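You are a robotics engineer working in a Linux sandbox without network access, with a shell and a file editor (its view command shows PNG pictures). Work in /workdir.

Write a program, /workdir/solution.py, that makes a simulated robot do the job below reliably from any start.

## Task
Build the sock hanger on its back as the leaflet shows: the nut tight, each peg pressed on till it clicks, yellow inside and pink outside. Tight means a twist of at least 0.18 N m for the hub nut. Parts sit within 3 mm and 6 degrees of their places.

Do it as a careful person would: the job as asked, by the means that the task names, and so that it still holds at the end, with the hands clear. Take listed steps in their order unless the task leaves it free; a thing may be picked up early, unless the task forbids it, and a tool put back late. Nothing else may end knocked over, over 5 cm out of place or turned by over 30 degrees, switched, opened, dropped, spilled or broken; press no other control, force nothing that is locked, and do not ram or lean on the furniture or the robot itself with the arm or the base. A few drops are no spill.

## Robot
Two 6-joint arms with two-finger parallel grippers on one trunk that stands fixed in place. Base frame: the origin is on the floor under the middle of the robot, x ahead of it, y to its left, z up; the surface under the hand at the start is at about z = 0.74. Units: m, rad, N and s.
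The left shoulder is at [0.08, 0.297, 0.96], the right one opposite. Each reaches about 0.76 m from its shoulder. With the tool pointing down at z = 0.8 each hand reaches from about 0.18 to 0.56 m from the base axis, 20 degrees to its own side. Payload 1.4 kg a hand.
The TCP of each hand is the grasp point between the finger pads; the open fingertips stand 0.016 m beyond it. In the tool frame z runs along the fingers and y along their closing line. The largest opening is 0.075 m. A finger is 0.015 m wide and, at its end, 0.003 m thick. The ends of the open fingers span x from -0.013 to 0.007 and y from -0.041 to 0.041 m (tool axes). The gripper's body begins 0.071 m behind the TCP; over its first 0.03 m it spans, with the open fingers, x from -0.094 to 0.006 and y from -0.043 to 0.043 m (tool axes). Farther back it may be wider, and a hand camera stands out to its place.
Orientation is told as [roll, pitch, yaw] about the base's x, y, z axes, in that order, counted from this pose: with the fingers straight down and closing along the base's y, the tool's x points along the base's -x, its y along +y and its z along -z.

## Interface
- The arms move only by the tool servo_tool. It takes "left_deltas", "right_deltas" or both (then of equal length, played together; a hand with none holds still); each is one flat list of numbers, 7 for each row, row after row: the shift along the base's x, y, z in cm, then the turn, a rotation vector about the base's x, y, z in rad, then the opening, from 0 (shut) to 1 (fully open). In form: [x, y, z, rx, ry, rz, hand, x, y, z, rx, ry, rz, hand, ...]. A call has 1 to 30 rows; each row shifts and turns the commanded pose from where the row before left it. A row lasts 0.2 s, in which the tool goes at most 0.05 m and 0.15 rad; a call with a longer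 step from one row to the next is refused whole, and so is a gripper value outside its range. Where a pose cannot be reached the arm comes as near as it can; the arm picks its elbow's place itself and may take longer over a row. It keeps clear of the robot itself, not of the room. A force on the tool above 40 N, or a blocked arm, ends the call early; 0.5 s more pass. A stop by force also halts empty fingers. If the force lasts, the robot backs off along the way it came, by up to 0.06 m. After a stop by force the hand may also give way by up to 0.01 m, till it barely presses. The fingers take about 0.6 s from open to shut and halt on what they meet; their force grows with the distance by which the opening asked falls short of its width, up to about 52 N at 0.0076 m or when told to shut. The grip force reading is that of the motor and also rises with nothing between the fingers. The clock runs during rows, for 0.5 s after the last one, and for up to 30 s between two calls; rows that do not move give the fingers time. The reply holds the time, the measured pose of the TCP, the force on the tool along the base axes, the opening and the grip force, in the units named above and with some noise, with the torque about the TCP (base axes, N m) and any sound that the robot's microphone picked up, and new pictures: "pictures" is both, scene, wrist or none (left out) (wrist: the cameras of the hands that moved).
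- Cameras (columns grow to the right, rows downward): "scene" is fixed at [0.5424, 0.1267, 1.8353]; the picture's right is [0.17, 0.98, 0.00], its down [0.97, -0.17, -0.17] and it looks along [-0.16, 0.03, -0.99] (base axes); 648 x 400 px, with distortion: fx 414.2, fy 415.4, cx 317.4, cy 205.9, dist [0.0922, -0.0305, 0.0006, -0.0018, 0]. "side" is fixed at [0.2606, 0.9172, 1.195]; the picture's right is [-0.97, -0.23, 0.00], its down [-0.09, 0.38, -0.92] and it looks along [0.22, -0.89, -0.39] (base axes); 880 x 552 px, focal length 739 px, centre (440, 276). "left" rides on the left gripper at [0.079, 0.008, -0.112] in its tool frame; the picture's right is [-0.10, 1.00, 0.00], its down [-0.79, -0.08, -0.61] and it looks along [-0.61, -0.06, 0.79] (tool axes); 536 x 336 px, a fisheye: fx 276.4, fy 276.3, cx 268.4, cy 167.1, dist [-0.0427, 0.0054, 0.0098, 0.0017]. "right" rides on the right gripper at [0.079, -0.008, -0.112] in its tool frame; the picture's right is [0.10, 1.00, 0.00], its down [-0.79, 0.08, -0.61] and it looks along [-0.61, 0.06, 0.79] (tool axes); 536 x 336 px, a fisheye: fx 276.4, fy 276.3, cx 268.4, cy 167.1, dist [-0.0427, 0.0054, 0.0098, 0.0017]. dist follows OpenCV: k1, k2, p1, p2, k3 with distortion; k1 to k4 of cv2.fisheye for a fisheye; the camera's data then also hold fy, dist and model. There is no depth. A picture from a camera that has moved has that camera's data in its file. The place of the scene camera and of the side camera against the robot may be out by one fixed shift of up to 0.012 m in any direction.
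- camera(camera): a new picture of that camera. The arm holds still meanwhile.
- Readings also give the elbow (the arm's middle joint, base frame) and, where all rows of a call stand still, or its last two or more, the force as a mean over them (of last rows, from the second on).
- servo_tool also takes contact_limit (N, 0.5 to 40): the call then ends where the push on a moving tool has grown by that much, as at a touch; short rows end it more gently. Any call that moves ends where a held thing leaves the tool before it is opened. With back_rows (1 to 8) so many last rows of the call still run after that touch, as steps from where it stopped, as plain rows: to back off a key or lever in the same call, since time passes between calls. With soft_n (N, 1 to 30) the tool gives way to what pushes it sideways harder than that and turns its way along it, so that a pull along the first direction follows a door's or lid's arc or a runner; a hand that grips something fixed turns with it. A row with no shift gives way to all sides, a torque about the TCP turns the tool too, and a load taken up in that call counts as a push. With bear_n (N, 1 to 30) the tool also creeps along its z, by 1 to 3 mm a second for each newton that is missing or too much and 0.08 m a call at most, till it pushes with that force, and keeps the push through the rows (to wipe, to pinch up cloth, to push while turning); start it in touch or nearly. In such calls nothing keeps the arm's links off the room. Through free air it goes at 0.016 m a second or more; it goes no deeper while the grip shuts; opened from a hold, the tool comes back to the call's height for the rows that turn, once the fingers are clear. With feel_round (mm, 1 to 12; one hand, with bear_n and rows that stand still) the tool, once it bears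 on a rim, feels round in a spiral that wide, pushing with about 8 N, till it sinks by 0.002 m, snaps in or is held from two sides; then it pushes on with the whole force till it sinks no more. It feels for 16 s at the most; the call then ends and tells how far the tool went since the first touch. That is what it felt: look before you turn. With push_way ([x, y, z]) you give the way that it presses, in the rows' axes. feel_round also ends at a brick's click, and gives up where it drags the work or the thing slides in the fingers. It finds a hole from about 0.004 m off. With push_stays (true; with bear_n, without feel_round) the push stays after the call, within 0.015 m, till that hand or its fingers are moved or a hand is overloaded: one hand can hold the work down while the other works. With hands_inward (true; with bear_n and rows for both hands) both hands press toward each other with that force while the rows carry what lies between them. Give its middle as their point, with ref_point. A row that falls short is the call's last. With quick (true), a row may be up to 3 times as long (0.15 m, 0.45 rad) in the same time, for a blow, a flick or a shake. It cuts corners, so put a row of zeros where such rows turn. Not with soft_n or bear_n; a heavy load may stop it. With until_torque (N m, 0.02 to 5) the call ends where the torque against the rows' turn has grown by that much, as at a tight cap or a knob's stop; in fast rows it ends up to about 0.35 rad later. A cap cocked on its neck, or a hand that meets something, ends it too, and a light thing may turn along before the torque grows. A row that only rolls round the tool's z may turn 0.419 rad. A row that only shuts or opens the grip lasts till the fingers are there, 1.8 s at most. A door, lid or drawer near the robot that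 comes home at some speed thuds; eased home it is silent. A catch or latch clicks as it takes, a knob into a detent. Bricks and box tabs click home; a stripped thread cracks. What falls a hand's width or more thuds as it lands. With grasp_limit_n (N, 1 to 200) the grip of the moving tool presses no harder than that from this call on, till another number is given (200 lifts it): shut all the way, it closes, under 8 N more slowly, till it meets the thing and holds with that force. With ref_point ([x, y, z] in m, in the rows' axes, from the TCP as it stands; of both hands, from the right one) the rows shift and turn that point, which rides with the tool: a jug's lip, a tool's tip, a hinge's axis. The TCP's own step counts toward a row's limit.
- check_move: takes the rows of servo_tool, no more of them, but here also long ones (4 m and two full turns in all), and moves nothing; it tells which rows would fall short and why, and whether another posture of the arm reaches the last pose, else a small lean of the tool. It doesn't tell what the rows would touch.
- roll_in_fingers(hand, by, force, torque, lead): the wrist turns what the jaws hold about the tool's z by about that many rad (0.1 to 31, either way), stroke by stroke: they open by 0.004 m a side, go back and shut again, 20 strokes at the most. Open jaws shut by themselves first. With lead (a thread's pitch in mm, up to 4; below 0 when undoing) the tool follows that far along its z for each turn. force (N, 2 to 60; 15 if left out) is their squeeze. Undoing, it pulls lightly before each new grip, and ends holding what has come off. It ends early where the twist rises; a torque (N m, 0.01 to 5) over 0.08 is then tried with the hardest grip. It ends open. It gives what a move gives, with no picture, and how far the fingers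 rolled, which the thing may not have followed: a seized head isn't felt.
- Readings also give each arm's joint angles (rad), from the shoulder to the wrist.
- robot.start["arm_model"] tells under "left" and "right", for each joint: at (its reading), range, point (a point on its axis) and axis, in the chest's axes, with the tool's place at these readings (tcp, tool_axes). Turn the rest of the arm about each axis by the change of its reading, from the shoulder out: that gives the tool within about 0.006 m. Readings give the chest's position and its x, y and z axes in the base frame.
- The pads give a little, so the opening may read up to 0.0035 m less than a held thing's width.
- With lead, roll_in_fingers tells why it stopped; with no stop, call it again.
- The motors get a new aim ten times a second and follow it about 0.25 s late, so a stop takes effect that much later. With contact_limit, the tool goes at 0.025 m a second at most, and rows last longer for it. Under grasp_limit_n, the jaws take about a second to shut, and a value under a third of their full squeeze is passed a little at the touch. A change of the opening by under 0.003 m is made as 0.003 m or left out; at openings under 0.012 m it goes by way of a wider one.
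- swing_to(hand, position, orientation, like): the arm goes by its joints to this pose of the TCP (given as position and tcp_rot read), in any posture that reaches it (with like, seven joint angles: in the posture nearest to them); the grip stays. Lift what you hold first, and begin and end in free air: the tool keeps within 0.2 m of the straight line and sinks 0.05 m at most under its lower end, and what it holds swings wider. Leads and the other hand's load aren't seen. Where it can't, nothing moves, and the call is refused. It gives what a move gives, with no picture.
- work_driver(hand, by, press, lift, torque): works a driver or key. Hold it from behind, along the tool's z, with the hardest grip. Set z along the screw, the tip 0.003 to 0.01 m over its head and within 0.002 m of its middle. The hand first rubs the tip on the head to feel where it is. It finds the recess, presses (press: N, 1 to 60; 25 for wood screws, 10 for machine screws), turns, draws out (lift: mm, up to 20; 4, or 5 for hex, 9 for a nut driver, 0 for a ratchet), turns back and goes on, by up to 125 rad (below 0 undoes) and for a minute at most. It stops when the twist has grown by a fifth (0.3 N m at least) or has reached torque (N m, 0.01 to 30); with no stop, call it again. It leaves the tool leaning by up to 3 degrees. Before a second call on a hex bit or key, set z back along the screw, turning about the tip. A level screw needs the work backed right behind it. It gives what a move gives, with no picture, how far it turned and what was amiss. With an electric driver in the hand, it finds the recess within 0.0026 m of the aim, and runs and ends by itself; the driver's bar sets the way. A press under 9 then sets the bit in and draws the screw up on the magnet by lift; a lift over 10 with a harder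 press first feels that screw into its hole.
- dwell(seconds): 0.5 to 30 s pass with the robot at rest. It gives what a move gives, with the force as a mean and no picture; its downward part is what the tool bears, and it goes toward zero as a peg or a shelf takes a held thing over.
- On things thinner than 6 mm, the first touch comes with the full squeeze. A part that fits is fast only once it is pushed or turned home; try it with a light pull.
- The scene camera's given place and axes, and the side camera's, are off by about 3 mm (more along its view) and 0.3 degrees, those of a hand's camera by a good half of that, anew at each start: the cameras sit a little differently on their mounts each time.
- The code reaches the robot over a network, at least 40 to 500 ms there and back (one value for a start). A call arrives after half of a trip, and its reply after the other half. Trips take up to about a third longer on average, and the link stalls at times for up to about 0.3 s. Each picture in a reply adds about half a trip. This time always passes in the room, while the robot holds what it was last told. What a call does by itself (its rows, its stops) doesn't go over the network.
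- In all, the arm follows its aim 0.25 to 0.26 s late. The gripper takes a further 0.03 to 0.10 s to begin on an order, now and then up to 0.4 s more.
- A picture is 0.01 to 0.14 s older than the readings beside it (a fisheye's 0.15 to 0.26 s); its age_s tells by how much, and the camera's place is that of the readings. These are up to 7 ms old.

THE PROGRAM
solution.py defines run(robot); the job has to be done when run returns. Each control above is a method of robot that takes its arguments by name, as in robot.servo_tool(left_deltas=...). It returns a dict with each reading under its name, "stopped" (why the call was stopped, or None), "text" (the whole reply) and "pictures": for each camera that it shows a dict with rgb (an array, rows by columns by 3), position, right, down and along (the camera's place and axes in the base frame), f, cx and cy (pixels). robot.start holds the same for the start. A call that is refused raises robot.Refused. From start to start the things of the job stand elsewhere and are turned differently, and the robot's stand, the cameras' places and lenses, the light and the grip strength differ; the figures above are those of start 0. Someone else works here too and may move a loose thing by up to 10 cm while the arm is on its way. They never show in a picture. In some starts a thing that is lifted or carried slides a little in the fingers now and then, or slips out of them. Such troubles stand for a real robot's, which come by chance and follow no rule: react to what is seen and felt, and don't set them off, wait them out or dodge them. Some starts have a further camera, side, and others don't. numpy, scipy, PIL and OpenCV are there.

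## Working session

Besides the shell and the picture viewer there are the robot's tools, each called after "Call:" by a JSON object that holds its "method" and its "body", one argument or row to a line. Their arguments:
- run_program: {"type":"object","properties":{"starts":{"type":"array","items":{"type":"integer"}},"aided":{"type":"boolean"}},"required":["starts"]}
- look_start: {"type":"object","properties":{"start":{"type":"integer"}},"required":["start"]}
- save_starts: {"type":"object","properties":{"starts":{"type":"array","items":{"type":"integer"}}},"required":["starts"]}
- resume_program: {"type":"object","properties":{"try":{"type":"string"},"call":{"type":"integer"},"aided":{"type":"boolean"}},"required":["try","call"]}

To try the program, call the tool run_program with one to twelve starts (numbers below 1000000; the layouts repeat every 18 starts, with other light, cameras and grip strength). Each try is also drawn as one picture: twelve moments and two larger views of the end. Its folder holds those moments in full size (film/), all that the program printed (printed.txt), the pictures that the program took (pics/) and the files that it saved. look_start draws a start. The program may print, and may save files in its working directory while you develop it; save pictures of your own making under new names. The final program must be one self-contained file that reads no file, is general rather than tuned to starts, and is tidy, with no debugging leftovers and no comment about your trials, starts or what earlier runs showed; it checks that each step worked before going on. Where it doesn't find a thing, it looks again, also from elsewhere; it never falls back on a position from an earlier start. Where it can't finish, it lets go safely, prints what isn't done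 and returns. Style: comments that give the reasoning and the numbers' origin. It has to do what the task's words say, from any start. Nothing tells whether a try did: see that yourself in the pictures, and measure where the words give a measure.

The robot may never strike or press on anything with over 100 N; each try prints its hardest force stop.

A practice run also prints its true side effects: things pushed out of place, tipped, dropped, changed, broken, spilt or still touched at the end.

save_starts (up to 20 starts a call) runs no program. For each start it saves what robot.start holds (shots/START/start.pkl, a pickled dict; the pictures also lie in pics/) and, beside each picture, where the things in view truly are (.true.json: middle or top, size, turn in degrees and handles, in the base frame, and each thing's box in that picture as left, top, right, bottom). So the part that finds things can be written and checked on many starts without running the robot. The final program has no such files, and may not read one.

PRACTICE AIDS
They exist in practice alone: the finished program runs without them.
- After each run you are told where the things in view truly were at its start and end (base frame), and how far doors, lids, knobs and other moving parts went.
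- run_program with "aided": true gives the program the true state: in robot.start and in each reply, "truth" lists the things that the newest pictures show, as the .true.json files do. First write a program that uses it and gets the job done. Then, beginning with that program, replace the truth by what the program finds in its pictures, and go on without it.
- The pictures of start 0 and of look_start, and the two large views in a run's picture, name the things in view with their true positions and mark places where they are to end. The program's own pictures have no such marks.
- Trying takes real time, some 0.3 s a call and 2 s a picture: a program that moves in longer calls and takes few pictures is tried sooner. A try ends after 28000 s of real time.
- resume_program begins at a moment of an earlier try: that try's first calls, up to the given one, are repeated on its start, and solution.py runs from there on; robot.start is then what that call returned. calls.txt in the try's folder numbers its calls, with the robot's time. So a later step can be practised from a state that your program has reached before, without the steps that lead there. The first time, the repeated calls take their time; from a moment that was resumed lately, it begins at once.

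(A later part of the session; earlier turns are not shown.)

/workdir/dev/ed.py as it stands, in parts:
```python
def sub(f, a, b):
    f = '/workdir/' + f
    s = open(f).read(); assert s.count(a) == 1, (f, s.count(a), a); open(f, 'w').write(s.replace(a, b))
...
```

```bash
cd /workdir; cat src/c_vision.py src/d_state.py
```

```text
# ------------------------------------------------------------------------------------ vision

def colour_maps(rgb):
    """For each colour that matters, how surely each pixel has it (0 to 1).

    The ratios of red and blue to green hardly change with shade or exposure.
    """
    light = np.log(cv2.GaussianBlur(rgb.astype(np.float32), (0, 0), 0.7) + 6)
    u, v, top = light[..., 0] - light[..., 1], light[..., 2] - light[..., 1], light.max(2)
    lit = ramp(top, np.log(26), np.log(40))
    purple = v / np.maximum(u, 0.1)
    maps = dict(
        teal=ramp(u, -0.28, -0.5) * ramp(v, 0.3, 0.15) * ramp(v - u, 0.2, 0.4) * lit,
        yellow=ramp(v, -0.7, -1.0) * ramp(u, 0.0, 0.1) * ramp(u, 0.7, 0.55) * lit,
        pink=ramp(u, 0.25, 0.45) * ramp(purple, 0.08, 0.2) * lit,
        red=ramp(u, 0.6, 0.9) * ramp(purple, 0.2, 0.1) * ramp(v, -0.45, -0.3) * lit,
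        white=(ramp(u, -0.12, -0.05) * ramp(u, 0.3, 0.2) * ramp(v, -0.4, -0.28)
               * ramp(v, 0.25, 0.12) * ramp(top, np.log(60), np.log(95))),
        blue=ramp(v, 0.1, 0.25) * ramp(u, 0.2, 0.05) * ramp(u + v, -0.3, -0.1),
        green=ramp(u, -0.05, -0.12) * ramp(v, -0.05, -0.12) * ramp(v - u, 0.3, 0.15))
    maps['ground'] = np.maximum(maps['blue'], maps['green'])
    return {name: values.astype(np.float32) for name, values in maps.items()}


def look_up(image, pixels):
    """The image's values between pixels; cv2.remap takes only maps of modest width."""
    flat = pixels.reshape(-1, 2).astype(np.float32)
    padded = np.pad(flat, ((0, 1024 - len(flat) % 1024), (0, 0))).reshape(-1, 1024, 2)
    values = cv2.remap(image, padded, None, cv2.INTER_LINEAR, borderMode=cv2.BORDER_REPLICATE)
    return values.reshape(-1, *image.shape[2:])[:len(flat)].reshape(
        *pixels.shape[:-1], *image.shape[2:])


class View:
    """A picture with its lens and, in T, the best guess at its camera's pose."""

    def __init__(self, picture):
        self.rgb = picture['rgb'].astype(np.float32)
        self.colours = colour_maps(self.rgb)
        self.size = np.array(self.rgb.shape[1::-1])
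        self.pixels = np.dstack(np.meshgrid(*map(np.arange, self.size)))
        self.f = np.array([picture['f'], picture.get('fy', picture['f'])])
        self.centre = np.array([picture['cx'], picture['cy']])
        self.dist = picture.get('dist', np.zeros(5))
        self.fisheye = picture.get('model') == 'fisheye'
        axes = np.c_[picture['right'], picture['down'], picture['along']]
        self.T = self.given = pose(picture['position'], rot(rotvec(axes)))

    def _lens(self, flat):
        """Where the lens puts a ray; rays are told by their angle for a fisheye, else by slope."""
        k, r2 = self.dist, (flat ** 2).sum(-1, keepdims=True)
        if self.fisheye:
            return flat * (1 + r2 * (k[0] + r2 * (k[1] + r2 * (k[2] + r2 * k[3]))))
        skew = np.array([k[3], k[2]])
        radial = 1 + r2 * (k[0] + r2 * (k[1] + r2 * k[4]))
        return flat * (radial + 2 * (flat @ skew)[..., None]) + r2 * skew

    def project(self, points):
        p = (points - self.T[:3, 3]) @ self.T[:3, :3]
        r = np.linalg.norm(p[..., :2], axis=-1, keepdims=True) + 1e-12
        scale = np.arctan2(r, p[..., 2:]) / r if self.fisheye else 1 / p[..., 2:]
        return self._lens(p[..., :2] * scale) * self.f + self.centre

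    def at_height(self, pixels, z):
        """Where the pixels' rays come down to a height; rays that don't are taken far away."""
        flat = wanted = (pixels - self.centre) / self.f
        for _ in range(8):
            flat = flat + 0.8 * (wanted - self._lens(flat))
        r = np.linalg.norm(flat, axis=-1, keepdims=True) + 1e-12
        angle = r if self.fisheye else np.arctan(r)
        rays = np.concatenate([flat / r * np.sin(angle), np.cos(angle)], -1) @ self.T[:3, :3].T
        return self.T[:3, 3] + rays * (z - self.T[2, 3]) / np.minimum(rays[..., 2:], -1e-3)

    def shows(self, pixels):
        inside = ((pixels > 4) & (pixels < self.size - 5)).all(-1)
        if self.fisheye:  # its corners are dark
            inside &= np.linalg.norm(pixels - self.centre, axis=-1) < 0.52 * self.size[0]
        return inside

    def distance(self, points):
        return np.linalg.norm(points - self.T[:3, 3], axis=-1)

    def blobs(self, colour, where):
        mask = np.uint8(where & (self.colours[colour] > 0.5))
        count, labels = cv2.connectedComponents(
            cv2.morphologyEx(mask, cv2.MORPH_OPEN, np.ones((3, 3))))
        return [labels == k for k in range(1, count)]

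    def silhouette(self, solid, T, mask=None, corner=(0, 0)):
        mask = np.zeros(self.size[::-1], np.uint8) if mask is None else mask
        pixels = (self.project(carry(T, solid.corners)) - corner) * 8
        for piece in np.split(pixels, np.cumsum([len(p) for p in solid.pieces[:-1]])):
            cv2.fillConvexPoly(mask, cv2.convexHull(np.int32(piece)), 1, shift=3)
        return mask


class Edges:
    """The points of a solid's edges that a view should show, and how they move with the solid."""

    def __init__(self, view, solid, T, blockers):
        eye = carry(inverse(T), view.T[:3, 3])
        sight = unit(eye - solid.points)
        f1, f2 = (solid.n1 * sight).sum(1), (solid.n2 * sight).sum(1)
        contour = ((f1 > 0) != (f2 > 0)) & solid.convex
        k = np.flatnonzero(contour | (solid.sharp & (f1 > 0.1) & (f2 > 0.1)))
        bulge = unit(solid.n1[k] + solid.n2[k])
        out = unit(np.cross(solid.along[k], sight[k]))
        out *= np.where((out * bulge).sum(1) < 0, -1, 1)[:, None]
        starts = solid.points[k] + 0.2 * MM * bulge + 0.3 * MM * sight[k]
        seen = ~solid.blocks(starts, eye)
        k, out, starts = k[seen], out[seen], carry(T, starts[seen])
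        # On the outline the part's colour ends; other edges have the part on both sides.
        outline = contour[k] & ~solid.blocks(solid.points[k] + MM * out - 0.2 * sight[k], eye)
        points, out = carry(T, solid.points[k]), out @ T[:3, :3].T
        sunk = (points[:, 2] < MAT_TOP + CLOTH) & (solid is not SOLIDS['mat'])
        pixels = view.project(points)
        seen = view.shows(pixels)
        for other, at in blockers:
            back = inverse(at)
            seen[seen] = ~other.blocks(carry(back, starts[seen]), carry(back, view.T[:3, 3]))
        self.whole = outline.sum()
        points, out, along = points[seen], out[seen], solid.along[k[seen]] @ T[:3, :3].T
        self.pixels, self.outline, self.sunk = pixels[seen], outline[seen], sunk[seen]
        self.along = unit(view.project(points + 0.1 * MM * along) - self.pixels)
        moved = (view.project(points + 0.1 * MM * out) - self.pixels) / (0.1 * MM)
        moved -= self.along * (moved * self.along).sum(1, keepdims=True)
        self.out = unit(moved)
        gain = out * np.linalg.norm(moved, axis=1, keepdims=True)
        self.jacobian = np.c_[gain, np.cross(points - carry(T, solid.middle), gain)]
        # A bar's few end points say as much as the many along its sides.
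        self.rarity = 1 / (4 + ((self.out @ self.out[self.outline].T) ** 2).sum(1))

    def across(self, offsets, part=slice(None)):
        return self.pixels[part, None] + offsets[..., None] * self.out[part, None]

    def find(self, view, colour, reach):
        """For each point, how many pixels farther out the picture has an edge, and how clear."""
        steps = np.arange(-reach - 2, reach + 2.01, 0.5)
        lines = self.across(steps)
        rgb = sum(look_up(view.rgb, lines + k * self.along[:, None]) for k in (-0.8, 0, 0.8)) / 3
        slope, ends = np.zeros((2, *rgb.shape[:2]))
        slope[:, 2:-2] = np.linalg.norm(rgb[:, 4:] - rgb[:, :-4], axis=2) / 2
        own = look_up(view.colours[colour], lines)
        ends[:, 4:-4] = own[:, :-8] * (1 - own[:, 8:])
        peak = (slope >= np.roll(slope, 1, 1)) & (slope > np.roll(slope, -1, 1))
        merit = np.sqrt(slope) * peak * np.where(self.outline[:, None], 0.25 + ends, 1)
        merit *= np.exp(-0.8 * (steps / reach) ** 2) * (np.abs(steps) <= reach)
        rows, best = np.arange(len(merit)), np.clip(merit.argmax(1), 3, len(steps) - 4)
        a, b, c = (slope[rows, best + k] for k in (-1, 0, 1))
        found = steps[best] + np.clip(0.25 * (a - c) / np.minimum(a - 2 * b + c, -1e-6), -1, 1)
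        # Blur makes the brighter side look up to half a pixel wider than it is.
        inner, outer = (rgb[rows, best + k] @ [0.3, 0.59, 0.11] for k in (-3, 3))
        found -= 0.5 * (inner - outer) / (inner + outer + 1)
        clear = ramp(b, 3, 14) * (merit[rows, best] > 0)
        return found, clear * np.where(self.outline, 0.3 + 0.7 * ends[rows, best], 0.8)


def scattered(rounds, count, size):
    """Trial steps for a random search: from none to long, each in only some of the directions."""
    random, shape = np.random.default_rng(0), (rounds, count, size)
    return random.normal(size=shape) * (random.random(shape) < 0.6) * np.linspace(0, 1.5, count)[:, None]


class Fit:
    """A solid's pose fitted to one view, starting from a guess with the given covariance.

    T            the pose found
    seen         the share of the outline that lies in view
    support      the share of that outline which the picture bears out
    score        edges borne out less edges missed, to choose between look-alike poses
    information  and pull: what the picture says about the twist from the guess, for the filter
    """
    LEAST_POINTS = 12
    NOISE = 0.8  # pixels
    SWELL = 0.4  # pixels
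    TRIALS = scattered(3, 500, 6)

    def __init__(self, view, solid, colour, guess, covariance, blockers):
        self.T, self.seen, self.support, self.score, self.good = guess, 0, 0, -np.inf, False
        self.information, self.pull = np.zeros((6, 6)), np.zeros(6)
        middle, twist = carry(guess, solid.middle), np.zeros(6)
        edges = Edges(view, solid, guess, blockers)
        if edges.outline.sum() < self.LEAST_POINTS:
            return
        doubt = np.sqrt(np.average((edges.jacobian @ covariance * edges.jacobian).sum(1),
                                   weights=edges.rarity))
        if doubt > 2:
            twist = self._rough(view.colours[colour], edges, covariance, doubt)
        for reach in [r for r in (14, 8, 5) if r < 2 * doubt] + [3, 2]:
            edges = Edges(view, solid, twisted(guess, twist, middle), blockers)
            if edges.outline.sum() < self.LEAST_POINTS:
                return
            found, clear = edges.find(view, colour, reach)
            J, outline, step, misses = edges.jacobian, edges.outline, np.zeros(6), found
            for _ in range(4):  # least squares, heeding ever less the points that disagree
                weight = clear * np.where(edges.sunk, 0.1, 1) / self.NOISE ** 2
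                weight /= 1 + (misses / (reach / 3)) ** 2
                # The whole outline may look too wide or too narrow, which says nothing of distance.
                share = weight * outline / (weight @ outline + self.SWELL ** -2)
                heeded = weight[:, None] * (J - np.outer(outline, share @ J))
                self.information = J.T @ heeded
                self.pull = self.information @ twist + found @ heeded
                step = covariance @ np.linalg.solve(
                    np.eye(6) + self.information @ covariance, self.pull) - twist
                misses = found - J @ step
                misses -= outline * np.clip(share @ misses, -1, 1)
            twist = twist + step
        slack = np.where(edges.sunk, 2.5, 1)
        match = clear * np.exp(-0.5 * (misses / slack) ** 2)
        self.T = twisted(guess, twist, middle)
        self.seen = edges.outline.sum() / edges.whole
        say = np.sqrt(edges.rarity)
        say /= say[edges.outline].mean()
        # Where the part lies in deep shade, no edge is to be expected.
        lit = 0.3 + ramp(look_up(view.rgb, edges.across(np.array([-1.5]))).max((1, 2)), 30, 70)
        self.support = np.average(match, weights=say * lit * edges.outline)
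        self.good = self.support > 0.42
        self.edges, self.twist = edges, twist
        self.score = (say * (match - 0.25))[~edges.sunk].sum()
        self.score += 60 * self._hole_contrast(view, solid)
        self.score *= 1 if self.T[2, 2] > 0.6 else 0.8  # most parts lie the right way up

    def _hole_contrast(self, view, solid):
        """How much darker the hole is than the face round it; a hole that isn't there counts against."""
        for centre, radius, facing in solid.holes:
            if facing @ unit(carry(inverse(self.T), view.T[:3, 3]) - centre) > 0.4:
                rings = centre + np.array([0.45, 1.55])[:, None, None] * ring(radius, 0, 12)
                pixels = view.project(carry(self.T, rings))
                if view.shows(pixels).all():
                    hole, face = np.median(look_up(view.rgb, pixels).max(2), axis=1)
                    return ramp(hole / (face + 1), 0.95, 0.6) - 0.5
        return 0

    def _rough(self, own, edges, covariance, doubt):
        """Of many likely twists, the one whose outline best parts the colour from the rest."""
        values, vectors = np.linalg.eigh(covariance)
        scale = np.sqrt(np.maximum(values, 0))[:, None] * vectors.T
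        shares = np.cumsum(edges.rarity * edges.outline)
        some = np.searchsorted(shares, np.linspace(0.005, 0.995, 80) * shares[-1])
        best = np.zeros(6)
        for trials, gap in zip(self.TRIALS, 1.5 + doubt / np.array([5, 7, 12])):
            shifts = edges.jacobian[some] @ ((best + trials) @ scale).T
            blurred = cv2.GaussianBlur(own, (0, 0), gap / 2)
            contrast = (look_up(blurred, edges.across(shifts - gap, some))
                        - look_up(blurred, edges.across(shifts + gap, some)))
            best = best + trials[np.argmax(contrast.mean(0) - 0.005 * ((best + trials) ** 2).sum(1))]
        return best @ scale


# ---------------------------------------------------------------------- what is known, and how well

class Mishap(Exception):
    """A step went otherwise than planned; whoever catches it looks afresh and tries again."""


class Filter:
    """One Kalman filter over the errors of all poses. Each owner keeps its own best guess."""

    def __init__(self):
        self.P, self.owners = np.zeros((0, 0)), []

    def enrol(self, owner, covariance):
        self.P = block_diag(self.P, covariance)
        self.owners.append(owner)
        return slice(len(self.P) - len(covariance), len(self.P))

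    def covariance(self, G):
        return G @ self.P @ G.T

    def correct(self, G, information, pull):
        """Takes in a measurement of G times the errors, given in information form."""
        PG = self.P @ G.T
        gain = PG @ np.linalg.inv(np.eye(len(G)) + information @ G @ PG)
        self.P = self.P - gain @ information @ PG.T
        self.P = (self.P + self.P.T) / 2
        step = gain @ pull
        for owner in self.owners:
            owner.absorb(step[owner.slot])

    def replace(self, slot, G, noise=0):
        """The errors in that slot become G times the present errors, plus fresh noise."""
        A = np.eye(len(self.P))
        A[slot] = G
        self.P = A @ self.P @ A.T
        self.P[slot, slot] += noise


class Part:
    """A part, with its pose T in the frame of its carrier: a hand, another part or the room."""

    def __init__(self, state, kind, colour):
        self.state, self.kind, self.colour, self.solid = state, kind, colour, SOLIDS[kind]
        self.sort, self.T, self.carrier = (kind, colour), None, None
        self.seat = None   # its place on the carrier, once it is mounted
        self.clearest = 0  # how good the best view of it was, since it last moved
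        self.spoilt = defaultdict(float)  # for each hand, extra costs of grips that have failed
        self.slot = state.enrol(self, np.zeros((6, 6)))

    def __str__(self):
        return f'{self.colour} {self.kind}'

    def frame(self):
        return self.carrier.where() if self.carrier else np.eye(4)

    def holder(self):
        """The hand that carries the part or the whole hanger with it, or None."""
        return self.carrier.holder() if isinstance(self.carrier, Part) else self.carrier

    def where(self):
        if self.T is None:
            raise Mishap(f'the {self} is no longer where it was')
        return self.frame() @ self.T

    def middle(self):
        return carry(self.where(), self.solid.middle)

    def jacobian(self, at):
        """How the part's twist at a point follows from the filter's errors."""
        G = self.carrier.jacobian(at) if self.carrier else np.zeros((6, len(self.state.P)))
        G[:, self.slot] += lever(self.middle(), at) @ twist_axes(self.frame()[:3, :3])
        return G

    def absorb(self, step):
        if self.T is not None:
            self.T = twisted(self.T, step, carry(self.T, self.solid.middle))

    def put(self, T, covariance, carrier=None):
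        """Starts afresh from this pose."""
        self.T, self.carrier = T, carrier
        self.state.replace(self.slot, 0, covariance)

    def give_to(self, carrier):
        """From now on the part moves with this carrier."""
        T, at = self.where(), self.middle()
        G = self.jacobian(at) - (carrier.jacobian(at) if carrier else 0)
        self.carrier = carrier
        self.T = inverse(self.frame()) @ T
        self.state.replace(self.slot, twist_axes(self.frame()[:3, :3].T) @ G)

    def loosen(self, covariance, about=None):
        """The part may have moved on its carrier; the covariance is in the carrier's axes."""
        L = np.eye(6) if about is None else lever(about, carry(self.T, self.solid.middle))
        self.state.P[self.slot, self.slot] += L @ covariance @ L.T

    def tie(self, T, covariance, about):
        """Takes in that the part must lie about so on its carrier."""
        G = np.zeros((6, len(self.state.P)))
        G[:, self.slot] = lever(carry(self.T, self.solid.middle), about)
        information = np.linalg.inv(covariance)
        self.state.correct(G, information, information @ twist_between(self.T, T, about))


class Hand:
    """An arm: its readings, their errors as far as they are known, and its moves."""
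    # The errors, in this order: the joints' zeros, the arm's stand, what these two leave
    # unexplained in the present posture, and the camera's seat on the gripper.
    JOINTS, STAND, LOCAL, SEAT = (slice(k, k + 6) for k in range(0, 24, 6))
    LOCAL_ERROR = spread(0.8, 0.2)
    FULL_OPENING = 0.075
    CAMERA = np.array([0.079, 0, -0.112])  # its place in the tool's frame

    def __init__(self, robot, name, state):
        self.robot, self.name, self.state = robot, name, state
        self.side = 1 if name == 'left' else -1
        self.linkage = Linkage(robot.start['arm_model'][name], robot.start['chest position'])
        self.errors = np.zeros(24)
        self.slot = state.enrol(self, block_diag(
            np.eye(6) * (2 * DEG) ** 2, spread(12, 0.5), self.LOCAL_ERROR, spread(1.8, 0.2)))
        self.q, self.opening = None, self.FULL_OPENING
        self.read(robot.start)
        # It waits at the side, out of the other arm's way and the scene camera's view. Its home,
        # high over the near edge of the table, is a way round anything on the table.
        self.parked = pose([0.26, 0.58 * self.side, 1.0], rot(0.95 * self.side * Z) @ DOWN)
        self.home = self.solve(pose([0.3, 0.28 * self.side, 1.0], DOWN))[0]

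    def read(self, reply):
        q = np.array(reply[self.name + '_joint angles'])[Linkage.USED]
        if self.q is not None:  # the local error is forgotten over about half a radian
            kept = np.exp(-np.linalg.norm(q - self.q) / 0.5)
            local = np.arange(len(self.state.P))[self.slot][self.LOCAL]
            slot = slice(local[0], local[-1] + 1)
            self.errors[self.LOCAL] *= kept
            self.state.replace(slot, kept * np.eye(len(self.state.P))[slot],
                               (1 - kept ** 2) * self.LOCAL_ERROR)
        R = Rotation.from_euler('xyz', reply[self.name + '_tcp_rot']).as_matrix() @ DOWN
        self.q, self.reading = q, pose(reply[self.name + '_position'], R)
        self.width = reply[self.name + '_width']
        self.force = np.array(reply.get(self.name + '_mean force',
                                        reply[self.name + '_wrist_force']))
        self._update()

    def absorb(self, step):
        self.errors += step
        self._update()

    def _update(self):
        self.stand = twisted(np.eye(4), self.errors[self.STAND], self.linkage.base)
        T, self.axes, self.points = self.linkage.forward(self.q + self.errors[self.JOINTS], True)
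        T = self.stand @ T @ inverse(self.linkage.forward(self.q)) @ self.reading
        self.T = twisted(T, self.errors[self.LOCAL], T[:3, 3])

    def where(self):
        return self.T

    def camera(self, view):
        seat = twisted(np.eye(4), self.errors[self.SEAT], np.zeros(3))
        return self.T @ inverse(self.reading) @ view.given @ seat

    def jacobian(self, at, view=None):
        """How the twist of the tool, or of the view's camera, follows from the filter's errors."""
        G = np.zeros((6, len(self.state.P)))
        own = G[:, self.slot]
        own[:, self.JOINTS] = np.c_[np.cross(self.axes, at - np.array(self.points)), self.axes].T
        own[:, self.STAND] = lever(self.linkage.base, at)
        own[:, self.LOCAL] = lever(self.T[:3, 3], at)
        if view:
            own[:, self.SEAT] = lever(view.T[:3, 3], at) @ twist_axes(view.T[:3, :3])
        return G

    def solve(self, T):
        """The joint readings that truly put the tool at these poses, and the room they leave."""
        return self.linkage.solve(inverse(self.stand) @ T, self.errors[self.JOINTS])

    def tool_at(self, q):
        return self.stand @ self.linkage.forward(q + self.errors[self.JOINTS])

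    def reading_for(self, T):
        T = twisted(T, -self.errors[self.LOCAL], T[:3, 3])
        q = self.solve(T)[0]
        return T @ inverse(self.tool_at(q)) @ self.linkage.forward(q)

    def play(self, steps, rest=0, **options):
        """Sends rows of (shift, turn) and then that many still ones."""
        steps = np.vstack([np.reshape(steps, (-1, 6)), np.zeros((rest, 6))])
        rows = np.c_[steps[:, :3] * 100, steps[:, 3:],
                     np.full(len(steps), self.opening / self.FULL_OPENING)]
        for chunk in np.array_split(rows, -(-len(rows) // 30)):
            reply = self.robot.servo_tool(**{self.name + '_deltas': chunk.ravel().tolist()},
                                          **options)
            self.read(reply)
            if reply['stopped']:
                break
        return reply

    def steps_to(self, T, pace):
        """Equal rows for the straight way to a true pose, at most that many m in each."""
        twist = twist_between(self.reading, self.reading_for(T), self.reading[:3, 3])
        rows = int(max(np.linalg.norm(twist[:3]) / pace, np.linalg.norm(twist[3:]) / 0.1)) + 1
        return np.tile(twist / rows, (rows, 1))

    def steps_round(self, point, angle):
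        """Rows that swing the tool about the true upright through a point, as far as it can go."""
        start = self.tool_at(self.q)
        point = carry(start @ inverse(self.T), point)
        turns = turn(Z, np.linspace(0, angle, int(abs(angle) / 0.135) + 2))
        q, room = self.solve(pose(point) @ turns @ pose(-point) @ start)
        T = self.linkage.forward(q[np.minimum.accumulate(room) > 0.01])
        return np.array([twist_between(a, b, a[:3, 3]) for a, b in zip(T, T[1:])])

    def steps_along(self, *paths):
        """Rows along closely sampled paths of the joints, within the limits for one row."""
        steps, last = [], self.linkage.forward(self.q)
        for path in paths:
            for k, T in enumerate(self.linkage.forward(path)):
                twist = twist_between(last, T, last[:3, 3])
                share = max(np.linalg.norm(twist[:3]) / 0.03, np.linalg.norm(twist[3:]) / 0.11)
                if share > (1 if k < len(path) - 1 else 0.1):
                    rows = int(share / 1.3) + 1
                    steps += [twist / rows] * rows
                    last = T
        return np.array(steps)
```

```bash
cd /workdir/dev; cat build.py rec.py main3.py lib.py t_survey.py ed.py tr.sh t_arms.py t_rel.py t_ov.py
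```

```text
"""build.py [extra files...]: joins src/*.py (and dev extras) into solution.py"""
import sys, glob
files = sorted(glob.glob('/workdir/src/[a-z]_*.py')) + sys.argv[1:]
open('/workdir/solution.py', 'w').write(''.join(open(f).read() for f in files))

import pickle, time, traceback, os
np.set_printoptions(precision=2, suppress=True, linewidth=170)
class Stop(Exception): pass
class Rec:
    """Dev: records all calls."""
    def __init__(s, robot):
        s.robot, s.start, s.Refused, s.log, s.base = robot, robot.start, robot.Refused, [], 0
        s.log.append(('start', {}, s.pack(robot.start))); s.last = robot.start
    def pack(s, r):
        r = dict(r); r['pictures'] = {k: dict(v, rgb=cv2.imencode('.png', v['rgb'])[1].tobytes()) for k, v in r.get('pictures', {}).items()}
        return r
    def __getattr__(s, name):
        def call(**kw):
            r = getattr(s.robot, name)(**kw); s.log.append((name, kw, s.pack(r))); s.last = r if 't' in r else s.last; return r
        return call
    def n(s): return s.base + len(s.log) - 1
    def save(s): pickle.dump(s.log, open('log.pkl', 'wb'))
class _P(pickle.Pickler):
    def persistent_id(s, o):
        if isinstance(o, Rec): return ('robot',)
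        if isinstance(o, Solid): return ('solid', [k for k, v in SOLIDS.items() if v is o][0])
        if isinstance(o, type) and globals().get(o.__name__) is o and o.__module__ == Rec.__module__: return ('class', o.__name__)
class _U(pickle.Unpickler):
    def persistent_load(s, p): return s.robot if p[0] == 'robot' else SOLIDS[p[1]] if p[0] == 'solid' else globals()[p[1]]
def snapshot(robot, obj):
    os.makedirs('snap', exist_ok=True)
    with open(f'snap/{robot.n()}.pkl', 'wb') as f: _P(f).dump((robot.last['t'], obj))
def restore(robot, path):
    u = _U(open(path, 'rb')); u.robot = robot; t, obj = u.load()
    if robot is not None:
        robot.base = int(os.path.basename(path)[:-4])
        if abs(t - robot.start['t']) > 0.01: print('SNAPSHOT TIME', t, robot.start['t'])
    return obj
def overlay(w, view, hand, scale=2, parts=None):
    im = cv2.resize((255 * (view.rgb / 255) ** 0.8).astype(np.uint8), None, fx=scale, fy=scale, interpolation=cv2.INTER_CUBIC)
    for p in parts or w.known():
        e = Edges(view, p.solid, p.where(), w.blockers(view, hand, p.where(), p))
        for px, ol in zip(e.pixels, e.outline):
            cv2.circle(im, tuple(int(v) for v in ((px + 0.5) * scale - 0.5) * 16), 8, (255, 0, 0) if ol else (255, 120, 0), -1, cv2.LINE_AA, 4)
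    return im
def instrument(robot):
    os.makedirs('ov', exist_ok=True)
    trace = open('trace.txt', 'w', buffering=1)
    def say(*a): print(f'[{robot.n()} t{robot.last["t"]:.0f}]', *a, file=trace)
    see = World.see
    def see2(w, view, hand):
        t0 = time.time(); fits = see(w, view, hand)
        cv2.imwrite(f'ov/{robot.n():04d}.jpg', overlay(w, view, hand)[..., ::-1])
        say('  see', hand.name, f'{time.time() - t0:.1f}s', ' '.join(f'{p.colour[0]}{p.kind}{"*" if p.carrier is hand else ""}:{f.seen:.1f}/{f.support:.2f}' for p, f in fits.items() if f.seen > 0), 'missing', len(w.known()), w.missing()[:3])
        return fits
    World.see = see2
    def wrapm(cls, name, desc):
        f = getattr(cls, name)
        def g(s, *a, **k):
            say(name, desc(s, *a, **k)); return f(s, *a, **k)
        setattr(cls, name, g)
    def pp(T): return f'{T[:3, 3] / MM} yaw {heading(T) / DEG:.0f} tilt {tilt(T) / DEG:.0f}'
    wrapm(Worker, 'take', lambda s, p: f'{p.part} {p.hand.name} cost {p.cost:.1f} at {pp(p.part.where())} lean {180 - tilt(p.grip) / DEG:.0f} w {p.width / MM:.0f} to {pp(p.target)}')
    wrapm(Worker, 'put_down', lambda s, T: f'{s.plan.part} {pp(T)}')
    wrapm(Worker, 'look_at', lambda s, spot, d, *a, **k: f'{spot} {d}')
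    def truth(p):
        ts = robot.last.get('truth', []); ts = ts['things'] if isinstance(ts, dict) else ts
        c = [t for t in ts if p.kind == [k for k in ('nut', 'peg', 'arm', 'hub', 'hook', 'disc') if k in t['name']][0]]
        t = min(c, key=lambda t: np.linalg.norm(t['centre'] - p.middle()), default=None)
        return t if t and np.linalg.norm(t['centre'] - p.middle()) < 0.04 else None
    def err(p):
        t = truth(p)
        if t is None: return None
        dy = wrap((t['yaw'] + (90 if p.kind == 'hub' else 0)) * DEG - heading(p.where()))
        if p.kind == 'peg': dy = wrap(2 * dy) / 2
        return np.r_[(t['centre'] - p.middle()) / MM, 0 if p.kind in ('disc', 'nut') else dy / DEG, t['tilt'] - tilt(p.where()) / DEG]
    ctx = {}
    def rel():
        part, carrier, seat = ctx['m']; d = inverse(carrier.where() @ seat) @ part.where()
        return f'{d[:3, 3] / MM} rot {rotvec(d[:3, :3]) / DEG}'
    init = Mounting.__init__
    def init2(s, job, *a): ctx['m'] = a; init(s, job, *a)
    Mounting.__init__ = init2
    lal = Worker.look_at_load
    def lal2(s, part):
        try: return lal(s, part)
        finally:
            if part.T is not None:
                a, b = err(part), err(ctx['m'][1]) if 'm' in ctx and ctx['m'][0] is part else None
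                say('    inhand', part.T[:3, 3] / MM, 'err', a, 'carrier err', b, 'REL', None if a is None or b is None else (ctx['m'][1].where() @ ctx['m'][2])[:3, :3].T @ (a - b)[:3])
    Worker.look_at_load = lal2
    press = Mounting.press
    def press2(s, force, *a, **o):
        ctx['m'] = s.part, s.carrier, s.seat; before = rel().split('rot')[0]
        t0 = robot.last['t']; press(s, force, *a, **o); r = robot.last
        say('PRESS', s.part.kind, force, before, '->', rel(), f'depth {s.depth() / MM:.1f} f {s.hand.force[2]:.1f}', extra(r))
    Mounting.press = press2
    rop = Mounting.rest_on_pin
    def rop2(s):
        a = s.part.T[:3, 3] / MM; rop(s); say('   gauge', s.part.T[:3, 3] / MM - a, f'left {s.depth() / MM:.1f}')
    Mounting.rest_on_pin = rop2
    regain = World._regain
    def regain2(w, view, hand):
        a = w.hub.T; regain(w, view, hand)
        if a is not w.hub.T: say('REGAIN', pp(a), '->', pp(w.hub.T))
    World._regain = regain2
    say.err, say.pp, say.rel, say.ctx = err, pp, rel, ctx
    return say
def extra(r): return {k[-22:]: (r[k][20:110] if k == 'stopped' else r[k]) for k in r if not k.startswith(('left_', 'right_', 'chest', 'text', 'pic', 'truth')) and k != 't' and r[k] is not None and 'allow a turn' not in k}

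import glob
def find_snapshot(t):
    if t <= 0: return None
    for d in sorted(glob.glob('/workdir/runs/*/snap'))[::-1]:
        try: times = {l.split()[0]: float(l.split()[1]) for l in open(d[:-4] + 'calls.txt')}
        except OSError: continue
        for f in os.listdir(d):
            if abs(times.get(f[:-4], -9) - t) < 0.051: print('from', d[14:-5], f); return d + '/' + f
    print('NO SNAPSHOT'); raise SystemExit
_run = run
def run(robot):
    robot = Rec(robot); say = instrument(robot)
    path = find_snapshot(robot.start['t']); job = path and restore(robot, path)
    fm = Job.find_missing
    def fm2(s):
        snapshot(robot, s); return fm(s)
    Job.find_missing = fm2
    mi = Mishap.__init__
    Mishap.__init__ = lambda s, *a: (say('MISHAP', *a), mi(s, *a))[1]
    st = Screwing.stroke
    def st2(s, undo=False):
        r = st(s, undo); say('stroke', s.hand.name, f'{s.angle:.1f} lean {180 - tilt(s.grip) / DEG:.0f}', undo, r, f'z {(s.nut.T - s.nut.seat)[2, 3] / MM:.1f}', say.err(s.nut), [round(heading(inverse(p.seat) @ p.T) / DEG, 1).item() for p in s.job.world.hanger() if p.kind in ("arm", "hook")]); return r
    Screwing.stroke = st2
    sn = Job.straighten
    def sn2(s, bar):
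        a = heading(inverse(bar.seat) @ bar.T) / DEG; sn(s, bar); say(f'straighten {bar} {a:.1f} -> {heading(inverse(bar.seat) @ bar.T) / DEG:.1f}')
    Job.straighten = sn2
    try:
        if job:
            job.__dict__.update({k: v for k, v in Job(robot).__dict__.items() if k not in job.__dict__}); PREP(job)
            undone = job.build(); job.leave(); print(undone)
        else: _run(robot)
    except Exception: print(traceback.format_exc()[-600:])
    finally: robot.save()
def PREP(job): pass
import glob, pickle, json, sys, time
for _f in sorted(glob.glob('/workdir/src/[a-z]_*.py')): exec(compile(open(_f).read(), _f, 'exec'))
exec(compile(open('/workdir/dev/rec.py').read(), 'rec.py', 'exec'))
def unpack(r):
    r = dict(r); r['pictures'] = {k: dict(v, rgb=cv2.imdecode(np.frombuffer(v['rgb'], np.uint8), 1)) for k, v in r['pictures'].items()}; return r
def load_log(run): return pickle.load(open(f'/workdir/runs/{run}/log.pkl', 'rb'))
class Fake:
    def __init__(s, start): s.start = start
def truth_of(st):
    T = {}
    for s in (st % 18, st % 18 + 18):
        for f in glob.glob(f'/workdir/shots/{s}/pics/*.true.json'):
            for t in json.load(open(f))['things']: T[(t['name'], tuple(np.round(t['centre'], 2)))] = t
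    return list(T.values())
def kind_of(t):
    n = t['name']; kind = [k for k in ('nut', 'peg', 'arm', 'hub', 'hook', 'disc') if k in n][0]
    return kind, dict(nut='red', arm='white', disc='white', hub='teal', hook='teal').get(kind) or n.split()[0]
def pose_of(t):
    kind = kind_of(t)[0]; R = turn(Z, (t['yaw'] + (90 if kind == 'hub' else 0)) * DEG)
    return pose([*t['centre'][:2], t['foot_top_z'][0]]) @ R @ pose(-SOLIDS[kind].middle * [1, 1, 0])
def sheet(ims, cols, out='/workdir/v/m1.png'):
    ims = list(ims) + [ims[0] * 0] * (-len(ims) % cols)
    cv2.imwrite(out, np.vstack([np.hstack(ims[i:i + cols]) for i in range(0, len(ims), cols)])[..., ::-1])
class Replay(Rec):
    """Plays back a log; calls must come in the same order (moves may be dropped or added)."""
    def __init__(s, run, at):
        s.all = load_log(run); s.base0 = int(open(f'/workdir/runs/{run}/trace.txt').read(12).split()[0][1:]) if s.all[0][2]['t'] > 0 else 0
        s.k = at - s.base0; s.start = s.last = unpack(s.all[s.k][2]); s.Refused = KeyError
    def n(s): return s.k + s.base0
    def __getattr__(s, name):
        def call(**kw):
            if s.k + 1 >= len(s.all): raise Stop('log over')
            if kw.get('pictures') or name == 'camera':
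                while not s.all[s.k + 1][2]['pictures']: s.k += 1
            elif s.all[s.k + 1][2]['pictures']: return dict(s.last, pictures={})
            s.k += 1; r = unpack(s.all[s.k][2]); s.last = r if 't' in r else s.last
            return r
        return call
def replay(run, snap):
    import os
    robot = Replay(run, int(os.path.basename(snap)[:-4])); obj = restore(robot, snap if snap[0] == '/' else f'/workdir/runs/{snap}')
    os.makedirs('/tmp/rp', exist_ok=True); os.chdir('/tmp/rp'); return robot, obj, instrument(robot)
from lib import *
def survey(run, show=False):
    st = int(run.split('start')[1]); log = load_log(run); w = World(Fake(unpack(log[0][2]))); ims = []
    t0 = time.time()
    for name, kw, r in log[1:]:
        r = unpack(r)
        if 'scene' in r['pictures']: v = View(r['pictures']['scene']); assert w.find_mat(v); w.note_bare_ground(v); continue
        for h in w.hands:
            if h.name + '_deltas' in kw: h.read(r)
            if h.name in r['pictures']:
                v = View(r['pictures'][h.name]); fits = w.see(v, h)
                if show:
                    ims.append(overlay(w, v, h, 1.5)[:380]); print(h.name, ' '.join(f'{p.kind}:{f.seen:.1f}/{f.support:.2f}' for p, f in fits.items() if f.seen > 0))
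    tr = truth_of(st); out = []; d = []
    for t in tr:
        c = [p for p in w.known() if (p.kind, p.colour) == kind_of(t)]
        p = min(c, key=lambda p: np.linalg.norm(p.middle() - t['centre']), default=None)
        if p is None or np.linalg.norm(p.middle() - t['centre']) > 0.03: out.append(f"MISSING {t['name']} {t['centre']}"); continue
        d.append((p, t, (p.middle() - t['centre']) / MM))
    m = np.median([x[2] for x in d], 0)
    for p, t, e in d:
        dy = wrap(heading(p.where()) - heading(pose_of(t))) / DEG
        if p.kind == 'peg': dy = wrap(2 * dy * DEG) / 2 / DEG
        if p.kind in ('disc', 'nut'): dy = 0
        dt = tilt(p.where()) / DEG - t['tilt']
        if np.abs(e - m).max() > 3.5 or abs(dy) > (8 if p.kind == 'peg' else 3) or abs(dt) > 4: out.append(f"{p} d={e - m} yaw {dy:.0f} tilt {tilt(p.where()) / DEG:.0f}/{t['tilt']}")
    out += [f'FALSE {p} {p.middle()}' for p in w.known() if p not in [x[0] for x in d]]
    print(run, f'{time.time() - t0:.0f}s', len(w.known()), 'shift', m, *out, sep=' | ')
    if show: sheet(ims, 2)
    return w
if __name__ == '__main__':
    for run in sys.argv[1:]: survey(run if 'start' in run else '007_start' + run, len(sys.argv) == 2)
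def sub(f, a, b):
    f = '/workdir/' + f
    s = open(f).read(); assert s.count(a) == 1, (f, s.count(a), a); open(f, 'w').write(s.replace(a, b))
def cut(f, a, b, new):
    """replace from a up to (not including) b; b None = end"""
    f = '/workdir/' + f
    s = open(f).read(); assert s.count(a) == 1, (f, s.count(a), a); i = s.index(a); j = len(s) if b is None else s.index(b, i + 1)
    open(f, 'w').write(s[:i] + new + s[j:])
A, B, C, D, E, F, G, H = ['src/' + n + '.py' for n in 'a_geometry b_models c_vision d_state e_world f_plan g_skills h_job'.split()]
#!/bin/bash
# tr.sh run from to [all]
awk -v a=$2 -v b=$3 '{n=substr($1,2)+0; if(n>=a&&n<=b) print}' /workdir/runs/$1/trace.txt | { if [ -z "$4" ]; then grep -v "  see"; else cat; fi; } | sed -E 's/ +/ /g; s/\[ /[/g; s/ missing 16 \[\]//; s/rot \[[^]]*\] //; s/ \{\}//g; s/carrier err/c/' | cut -c1-${W:-190}
import pickle, sys, numpy as np
for run in sys.argv[1:]:
    log = pickle.load(open(f'/workdir/runs/{run}/log.pkl','rb')); last=None
    for i,(n,kw,r) in enumerate(log):
        if not r['pictures']: continue
        ts = r.get('truth', []); ts = ts['things'] if isinstance(ts, dict) else ts
        hub=[t for t in ts if t['name']=='hanger hub']
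        if not hub: continue
        h=hub[0]; out={}
        for t in ts:
            if t['name'] in('hanger arm','hanger hook'):
                d=np.array(t['centre'])-h['centre']
                if np.hypot(*d[:2])<0.1:
                    a=(t['yaw']-h['yaw']-90)%360; s=round(a/45)*45; out[s%360]=round(a-s)
        line=(h['centre'],h['yaw'],sorted(out.items()))
        if line!=last: print(run[:3],i,*line)
        last=line
print(hub, [t for t in ts if t['name']=='hanger arm'][0])
import sys,re,glob,numpy as np
from collections import defaultdict
rows=defaultdict(list)
for run in sys.argv[1:]:
  for f in sorted(glob.glob(f'/workdir/runs/{run}*/trace.txt')):
    cur=None
    for l in open(f):
        m=re.search(r'take (\w+) (\w+) (\w+) cost.* lean (\d+) w (\d+)',l)
        if m: cur=dict(kind=m[2],hand=m[3][0],lean=m[4],w=m[5],rel=None,p=[],run=f.split('/')[3][-2:],n=l.split()[0][1:]); rows[m[2]].append(cur)
        m=re.search(r'inhand \[(.*?)\].*REL \[(.*)\]',l)
        if m and cur and not cur['p']: cur['rel']=np.array(m[2].split(),float); cur['x']=float(m[1].split()[0])
        m=re.search(r'PRESS (\w+) (\d+) .* depth (\S+)',l)
        if m and cur: cur['p'].append(m[3]+('!' if 'snap' in l else ''))
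for k,v in rows.items():
    v=[c for c in v if c['rel'] is not None]
    if not v: continue
    print(k,'mean z',np.mean([c['rel'][2] for c in v]).round(1))
    for c in v: print('  ',c['run'],c['n'],c['hand'],'lean',c['lean'],'x%.0f'%c['x'],'w',c['w'],c['rel'].round(1),*c['p'][:7])
import sys,cv2,numpy as np
run=sys.argv[1]; x0,y0,x1,y1=map(int,sys.argv[2].split(',')); cols=int(sys.argv[3]); ims=[]
for n in sys.argv[4:]:
    im=cv2.imread(f'/workdir/runs/{run}/ov/{int(n):04d}.jpg')[2*y0:2*y1,2*x0:2*x1]
    im=cv2.resize(im,None,fx=1500/cols/im.shape[1],fy=1500/cols/im.shape[1],interpolation=cv2.INTER_CUBIC); cv2.putText(im,n,(5,20),0,0.7,(0,0,255),2); ims.append(im)
ims+=[ims[0]*0]*(-len(ims)%cols)
cv2.imwrite('/workdir/v/m1.png',np.vstack([np.hstack(ims[i:i+cols]) for i in range(0,len(ims),cols)]))
```

```bash
cd /workdir/dev; python - <<'EOF'
from ed import *
sub(D, """        steps = np.vstack([np.reshape(steps, (-1, 6)), np.zeros((rest, 6))])
""", """        steps = np.vstack([np.reshape(steps, (-1, 6)), np.zeros((max(rest, 1 - len(steps)), 6))])
""")
EOF
timeout 560 python fake.py 0
```

```text
  take white arm right cost 0.5 at [ 414. -100.  747.] yaw 103 tilt 0 lean 0 w 13 to [ 293. -138.  740.] yaw 85 tilt 0
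  take teal hub left cost 0.3 at [437. 119. 747.] yaw -4 tilt 0 lean 9 w 16 to [445.  36. 747.] yaw -0 tilt 0
  take white arm left cost 1.2 at [ 358. -128.  747.] yaw -0 tilt 0 lean 26 w 13 to [464.  17. 747.] yaw -45 tilt 0
  take white arm left cost 1.3 at [ 293. -139.  740.] yaw 85 tilt 0 lean 9 w 13 to [426.  55. 747.] yaw 135 tilt 0
  take white arm left cost 1.3 at [402. 209. 747.] yaw 167 tilt 0 lean 9 w 13 to [426.  17. 747.] yaw -135 tilt 0
  take white arm left cost 2.6 at [490. 280. 753.] yaw -179 tilt 90 lean 90 w 16 to [524. 314. 756.] yaw -69 tilt 30
  take white arm left cost 0.9 at [527. 315. 747.] yaw -68 tilt 0 lean 9 w 13 to [464.  55. 747.] yaw 45 tilt 0
  take teal hook right cost 1.6 at [ 541. -206.  747.] yaw 73 tilt 0 lean 26 w 13 to [472.  36. 747.] yaw 0 tilt 0
  take white disc left cost 1.7 at [644. 382. 741.] yaw 0 tilt 1 lean 26 w 29 to [445.  36. 764.] yaw -40 tilt 0
  take red nut left cost 1.1 at [541. 383. 747.] yaw 0 tilt 0 lean 9 w 26 to [445.  36. 777.] yaw 0 tilt 0
  take yellow peg left cost 0.3 at [423. 380. 747.] yaw 64 tilt 0 lean 9 w 11 to [377. 103. 763.] yaw -45 tilt 0
  take yellow peg right cost 0.4 at [ 418. -188.  747.] yaw 95 tilt 0 lean 9 w 11 to [378. -32. 763.] yaw 45 tilt 0
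  take yellow peg left cost 0.4 at [486. 442. 747.] yaw 76 tilt 0 lean 17 w 14 to [512. 103. 763.] yaw 45 tilt 0
  take yellow peg right cost 1.0 at [ 479. -250.  747.] yaw 91 tilt 0 lean 17 w 14 to [512. -31. 763.] yaw 135 tilt 0
  take pink peg left cost 0.3 at [423. 443. 747.] yaw 78 tilt 0 lean 9 w 11 to [338. 143. 763.] yaw -45 tilt 0
  take pink peg right cost 0.3 at [ 418. -249.  747.] yaw 91 tilt 0 lean 9 w 14 to [338. -71. 763.] yaw 45 tilt 0
  take pink peg left cost 0.5 at [485. 382. 747.] yaw 87 tilt 0 lean 17 w 14 to [552. 143. 763.] yaw 45 tilt 0
  take red nut left cost -9.9 at [445.  36. 777.] yaw 0 tilt 0 lean 9 w 26 to [445.  36. 777.] yaw -90 tilt 0
  take pink peg right cost 0.4 at [ 479. -189.  747.] yaw 90 tilt 0 lean 9 w 14 to [338. -71. 763.] yaw 45 tilt 0
0 mat x 0.46 [] sim 932 calls 456 cpu 17 {'look': 124, 'aside arm': 1, 'take': 19, 'mount': 15, 'aside arm+': 1, 'stroke': 16, 'angle': 3.5, 'straightened': 4}
```

```bash
cd /workdir/dev; (timeout 570 python fake.py 1 2 3 4 5 6 7 8 > /tmp/f1.txt 2>&1 &  timeout 570 python fake.py 9 10 11 12 13 14 15 16 17 > /tmp/f2.txt 2>&1; wait); grep -v '^007' /tmp/f1.txt /tmp/f2.txt -h | cut -c1-260
```

```text
   (short left -0.005 [ 0.41 -0.04  0.86] )
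  take red nut right cost -9.7 at [444. -87. 777.] yaw -120 tilt 0 lean 9 w 26 to [444. -87. 777.] yaw -30 tilt 0
  take red nut right cost -9.7 at [444. -87. 777.] yaw -30 tilt 0 lean 9 w 26 to [444. -87. 777.] yaw 60 tilt 0
1 mat x 0.46 [] sim 930 calls 454 cpu 28 {'look': 124, 'take': 19, 'mount': 15, 'aside nut+': 1, 'stroke': 16, 'angle': 3.5, 'straightened': 4}
   (short left -0.031 [0.4  0.01 0.84] )
   (short left -0.031 [0.4  0.01 0.84] )
   (short left -0.031 [0.4  0.01 0.84] )
   (short left -0.031 [0.4  0.01 0.84] )
   (short left -0.031 [0.4  0.01 0.84] )
2 mat x 0.41 [] sim 932 calls 453 cpu 25 {'look': 121, 'take': 18, 'mount': 15, 'aside hook+': 1, 'aside disc+': 1, 'stroke': 16, 'angle': 3.5, 'straightened': 4}
3 mat x 0.36 [] sim 929 calls 443 cpu 26 {'look': 118, 'take': 17, 'mount': 15, 'aside nut+': 1, 'stroke': 16, 'angle': 3.5, 'straightened': 4}
Trying again, since the teal hook is out of reach.
Trying again, since the teal hook is out of reach.
Trying again, since the teal hook is out of reach.
Trying again, since the teal hook is out of reach.
Trying again, since the teal hook is out of reach.
Trying again, since the teal hook is out of reach.
Trying again, since the teal hook is out of reach.
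Trying again, since the teal hook is out of reach.
Trying again, since the teal hook is out of reach.
Trying again, since the teal hook is out of reach.
4 mat x 0.51 ['put in the hook', 'put on the clamp disc', 'put on the nut', 'tighten the nut', 'press on the yellow pegs', 'press on the pink pegs', 'look the hanger over'] sim 238 calls 123 cpu 16 {'look': 42, 'take': 8, 'aside arm+': 3, 'mount': 4, 'aside ho
Trying again, since the teal hook is out of reach.
Trying again, since the teal hook is out of reach.
Trying again, since the teal hook is out of reach.
Trying again, since the teal hook is out of reach.
Trying again, since the teal hook is out of reach.
Trying again, since the teal hook is out of reach.
Trying again, since the teal hook is out of reach.
Trying again, since the teal hook is out of reach.
Trying again, since the teal hook is out of reach.
Trying again, since the teal hook is out of reach.
5 mat x 0.52 ['put in the hook', 'put on the clamp disc', 'put on the nut', 'tighten the nut', 'press on the yellow pegs', 'press on the pink pegs', 'look the hanger over'] sim 226 calls 121 cpu 14 {'take': 8, 'look': 41, 'mount': 4, 'aside arm+': 2, 'aside di
   (short left -0.053 [0.4  0.02 0.84] )
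   (short left -0.053 [0.4  0.02 0.84] )
   (short left -0.053 [0.4  0.02 0.84] )
   (short left -0.053 [0.4  0.02 0.84] )
   (short left -0.053 [0.4  0.02 0.84] )
Trying again, since the left arm falls short.
   (short left -0.09 [0.41 0.01 0.88] )
   (short left -0.09 [0.41 0.01 0.88] )
   (short left -0.09 [0.41 0.01 0.88] )
   (short left -0.09 [0.41 0.01 0.88] )
   (short left -0.09 [0.41 0.01 0.88] )
Trying again, since the left arm falls short.
   (short left -0.01 [0.43 0.   0.87] )
   (short left -0.054 [0.42 0.   0.89] )
   (short left -0.054 [0.42 0.   0.89] )
   (short left -0.054 [0.42 0.   0.89] )
   (short left -0.054 [0.42 0.   0.89] )
   (short left -0.054 [0.42 0.   0.89] )
6 mat x 0.42 [] sim 930 calls 448 cpu 24 {'look': 115, 'take': 16, 'mount': 15, 'stroke': 16, 'angle': 3.5, 'straightened': 4}
Traceback (most recent call last):
  File "/workdir/dev/fake.py", line 111, in <module>
    for st in sys.argv[1:]: trial(int(st), len(sys.argv) == 2, eval(os.environ.get('FAIL', '()')))
                            ~~~~~^^^^^^^^^^^^^^^^^^^^^^^^^^^^^^^^^^^^^^^^^^^^^^^^^^^^^^^^^^^^^^^^^
  File "/workdir/dev/fake.py", line 59, in trial
    w = world_for(st); job = Job.__new__(Job)
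  File "/workdir/dev/fake.py", line 46, in world_for
    v = View(start['pictures']['scene']); assert w.find_mat(v); w.note_bare_ground(v)
                                                 ~~~~~~~~~~^^^
AssertionError
Trying again, since not to be found: teal hook, yellow peg.
Trying again, since not to be found: teal hook, yellow peg.
Trying again, since not to be found: teal hook, yellow peg.
Trying again, since not to be found: teal hook, yellow peg.
Trying again, since not to be found: teal hook, yellow peg.
Trying again, since not to be found: teal hook, yellow peg.
Trying again, since not to be found: teal hook, yellow peg.
Trying again, since not to be found: teal hook, yellow peg.
Trying again, since not to be found: teal hook, yellow peg.
Trying again, since not to be found: teal hook, yellow peg.
Trying again, since not to be found: teal hook, yellow peg.
9 mat x 0.37 ['lay the hub on the mat', 'put in the four arms', 'put in the hook', 'put on the clamp disc', 'put on the nut', 'tighten the nut', 'press on the yellow pegs', 'press on the pink pegs', 'look the hanger over'] sim 3467 calls 1166 cpu 336 {'look': 
10 mat x 0.41 [] sim 924 calls 446 cpu 12 {'look': 121, 'take': 18, 'mount': 15, 'aside arm+': 1, 'aside nut+': 1, 'stroke': 16, 'angle': 3.5, 'straightened': 4}
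11 mat x 0.42 [] sim 966 calls 461 cpu 12 {'look': 124, 'take': 19, 'mount': 15, 'aside arm+': 3, 'stroke': 16, 'angle': 3.5, 'straightened': 4}
   (short left -0.001 [0.5  0.02 0.9 ] )
12 mat x 0.46 [] sim 950 calls 457 cpu 16 {'look': 124, 'take': 19, 'aside arm+': 1, 'mount': 15, 'aside hook': 1, 'aside nut+': 1, 'stroke': 16, 'angle': 3.5, 'straightened': 4}
13 mat x 0.35 [] sim 939 calls 451 cpu 16 {'look': 121, 'aside arm': 1, 'take': 18, 'mount': 15, 'aside nut+': 1, 'stroke': 16, 'angle': 3.5, 'straightened': 4}
14 mat x 0.42 [] sim 902 calls 429 cpu 13 {'look': 115, 'take': 16, 'mount': 15, 'stroke': 16, 'angle': 3.5, 'straightened': 4}
  take red nut left cost -9.8 at [435.  36. 777.] yaw -30 tilt 0 lean 9 w 26 to [435.  36. 777.] yaw -120 tilt 0
15 mat x 0.42 [] sim 926 calls 447 cpu 16 {'look': 121, 'take': 18, 'mount': 15, 'aside arm+': 1, 'stroke': 16, 'angle': 3.5, 'straightened': 4}
16 mat x 0.36 [] sim 933 calls 442 cpu 12 {'look': 118, 'take': 17, 'mount': 15, 'aside hook': 1, 'stroke': 16, 'angle': 3.5, 'straightened': 4}
17 mat x 0.45 [] sim 882 calls 426 cpu 12 {'look': 115, 'take': 16, 'mount': 15, 'stroke': 16, 'angle': 3.5, 'straightened': 4}
```

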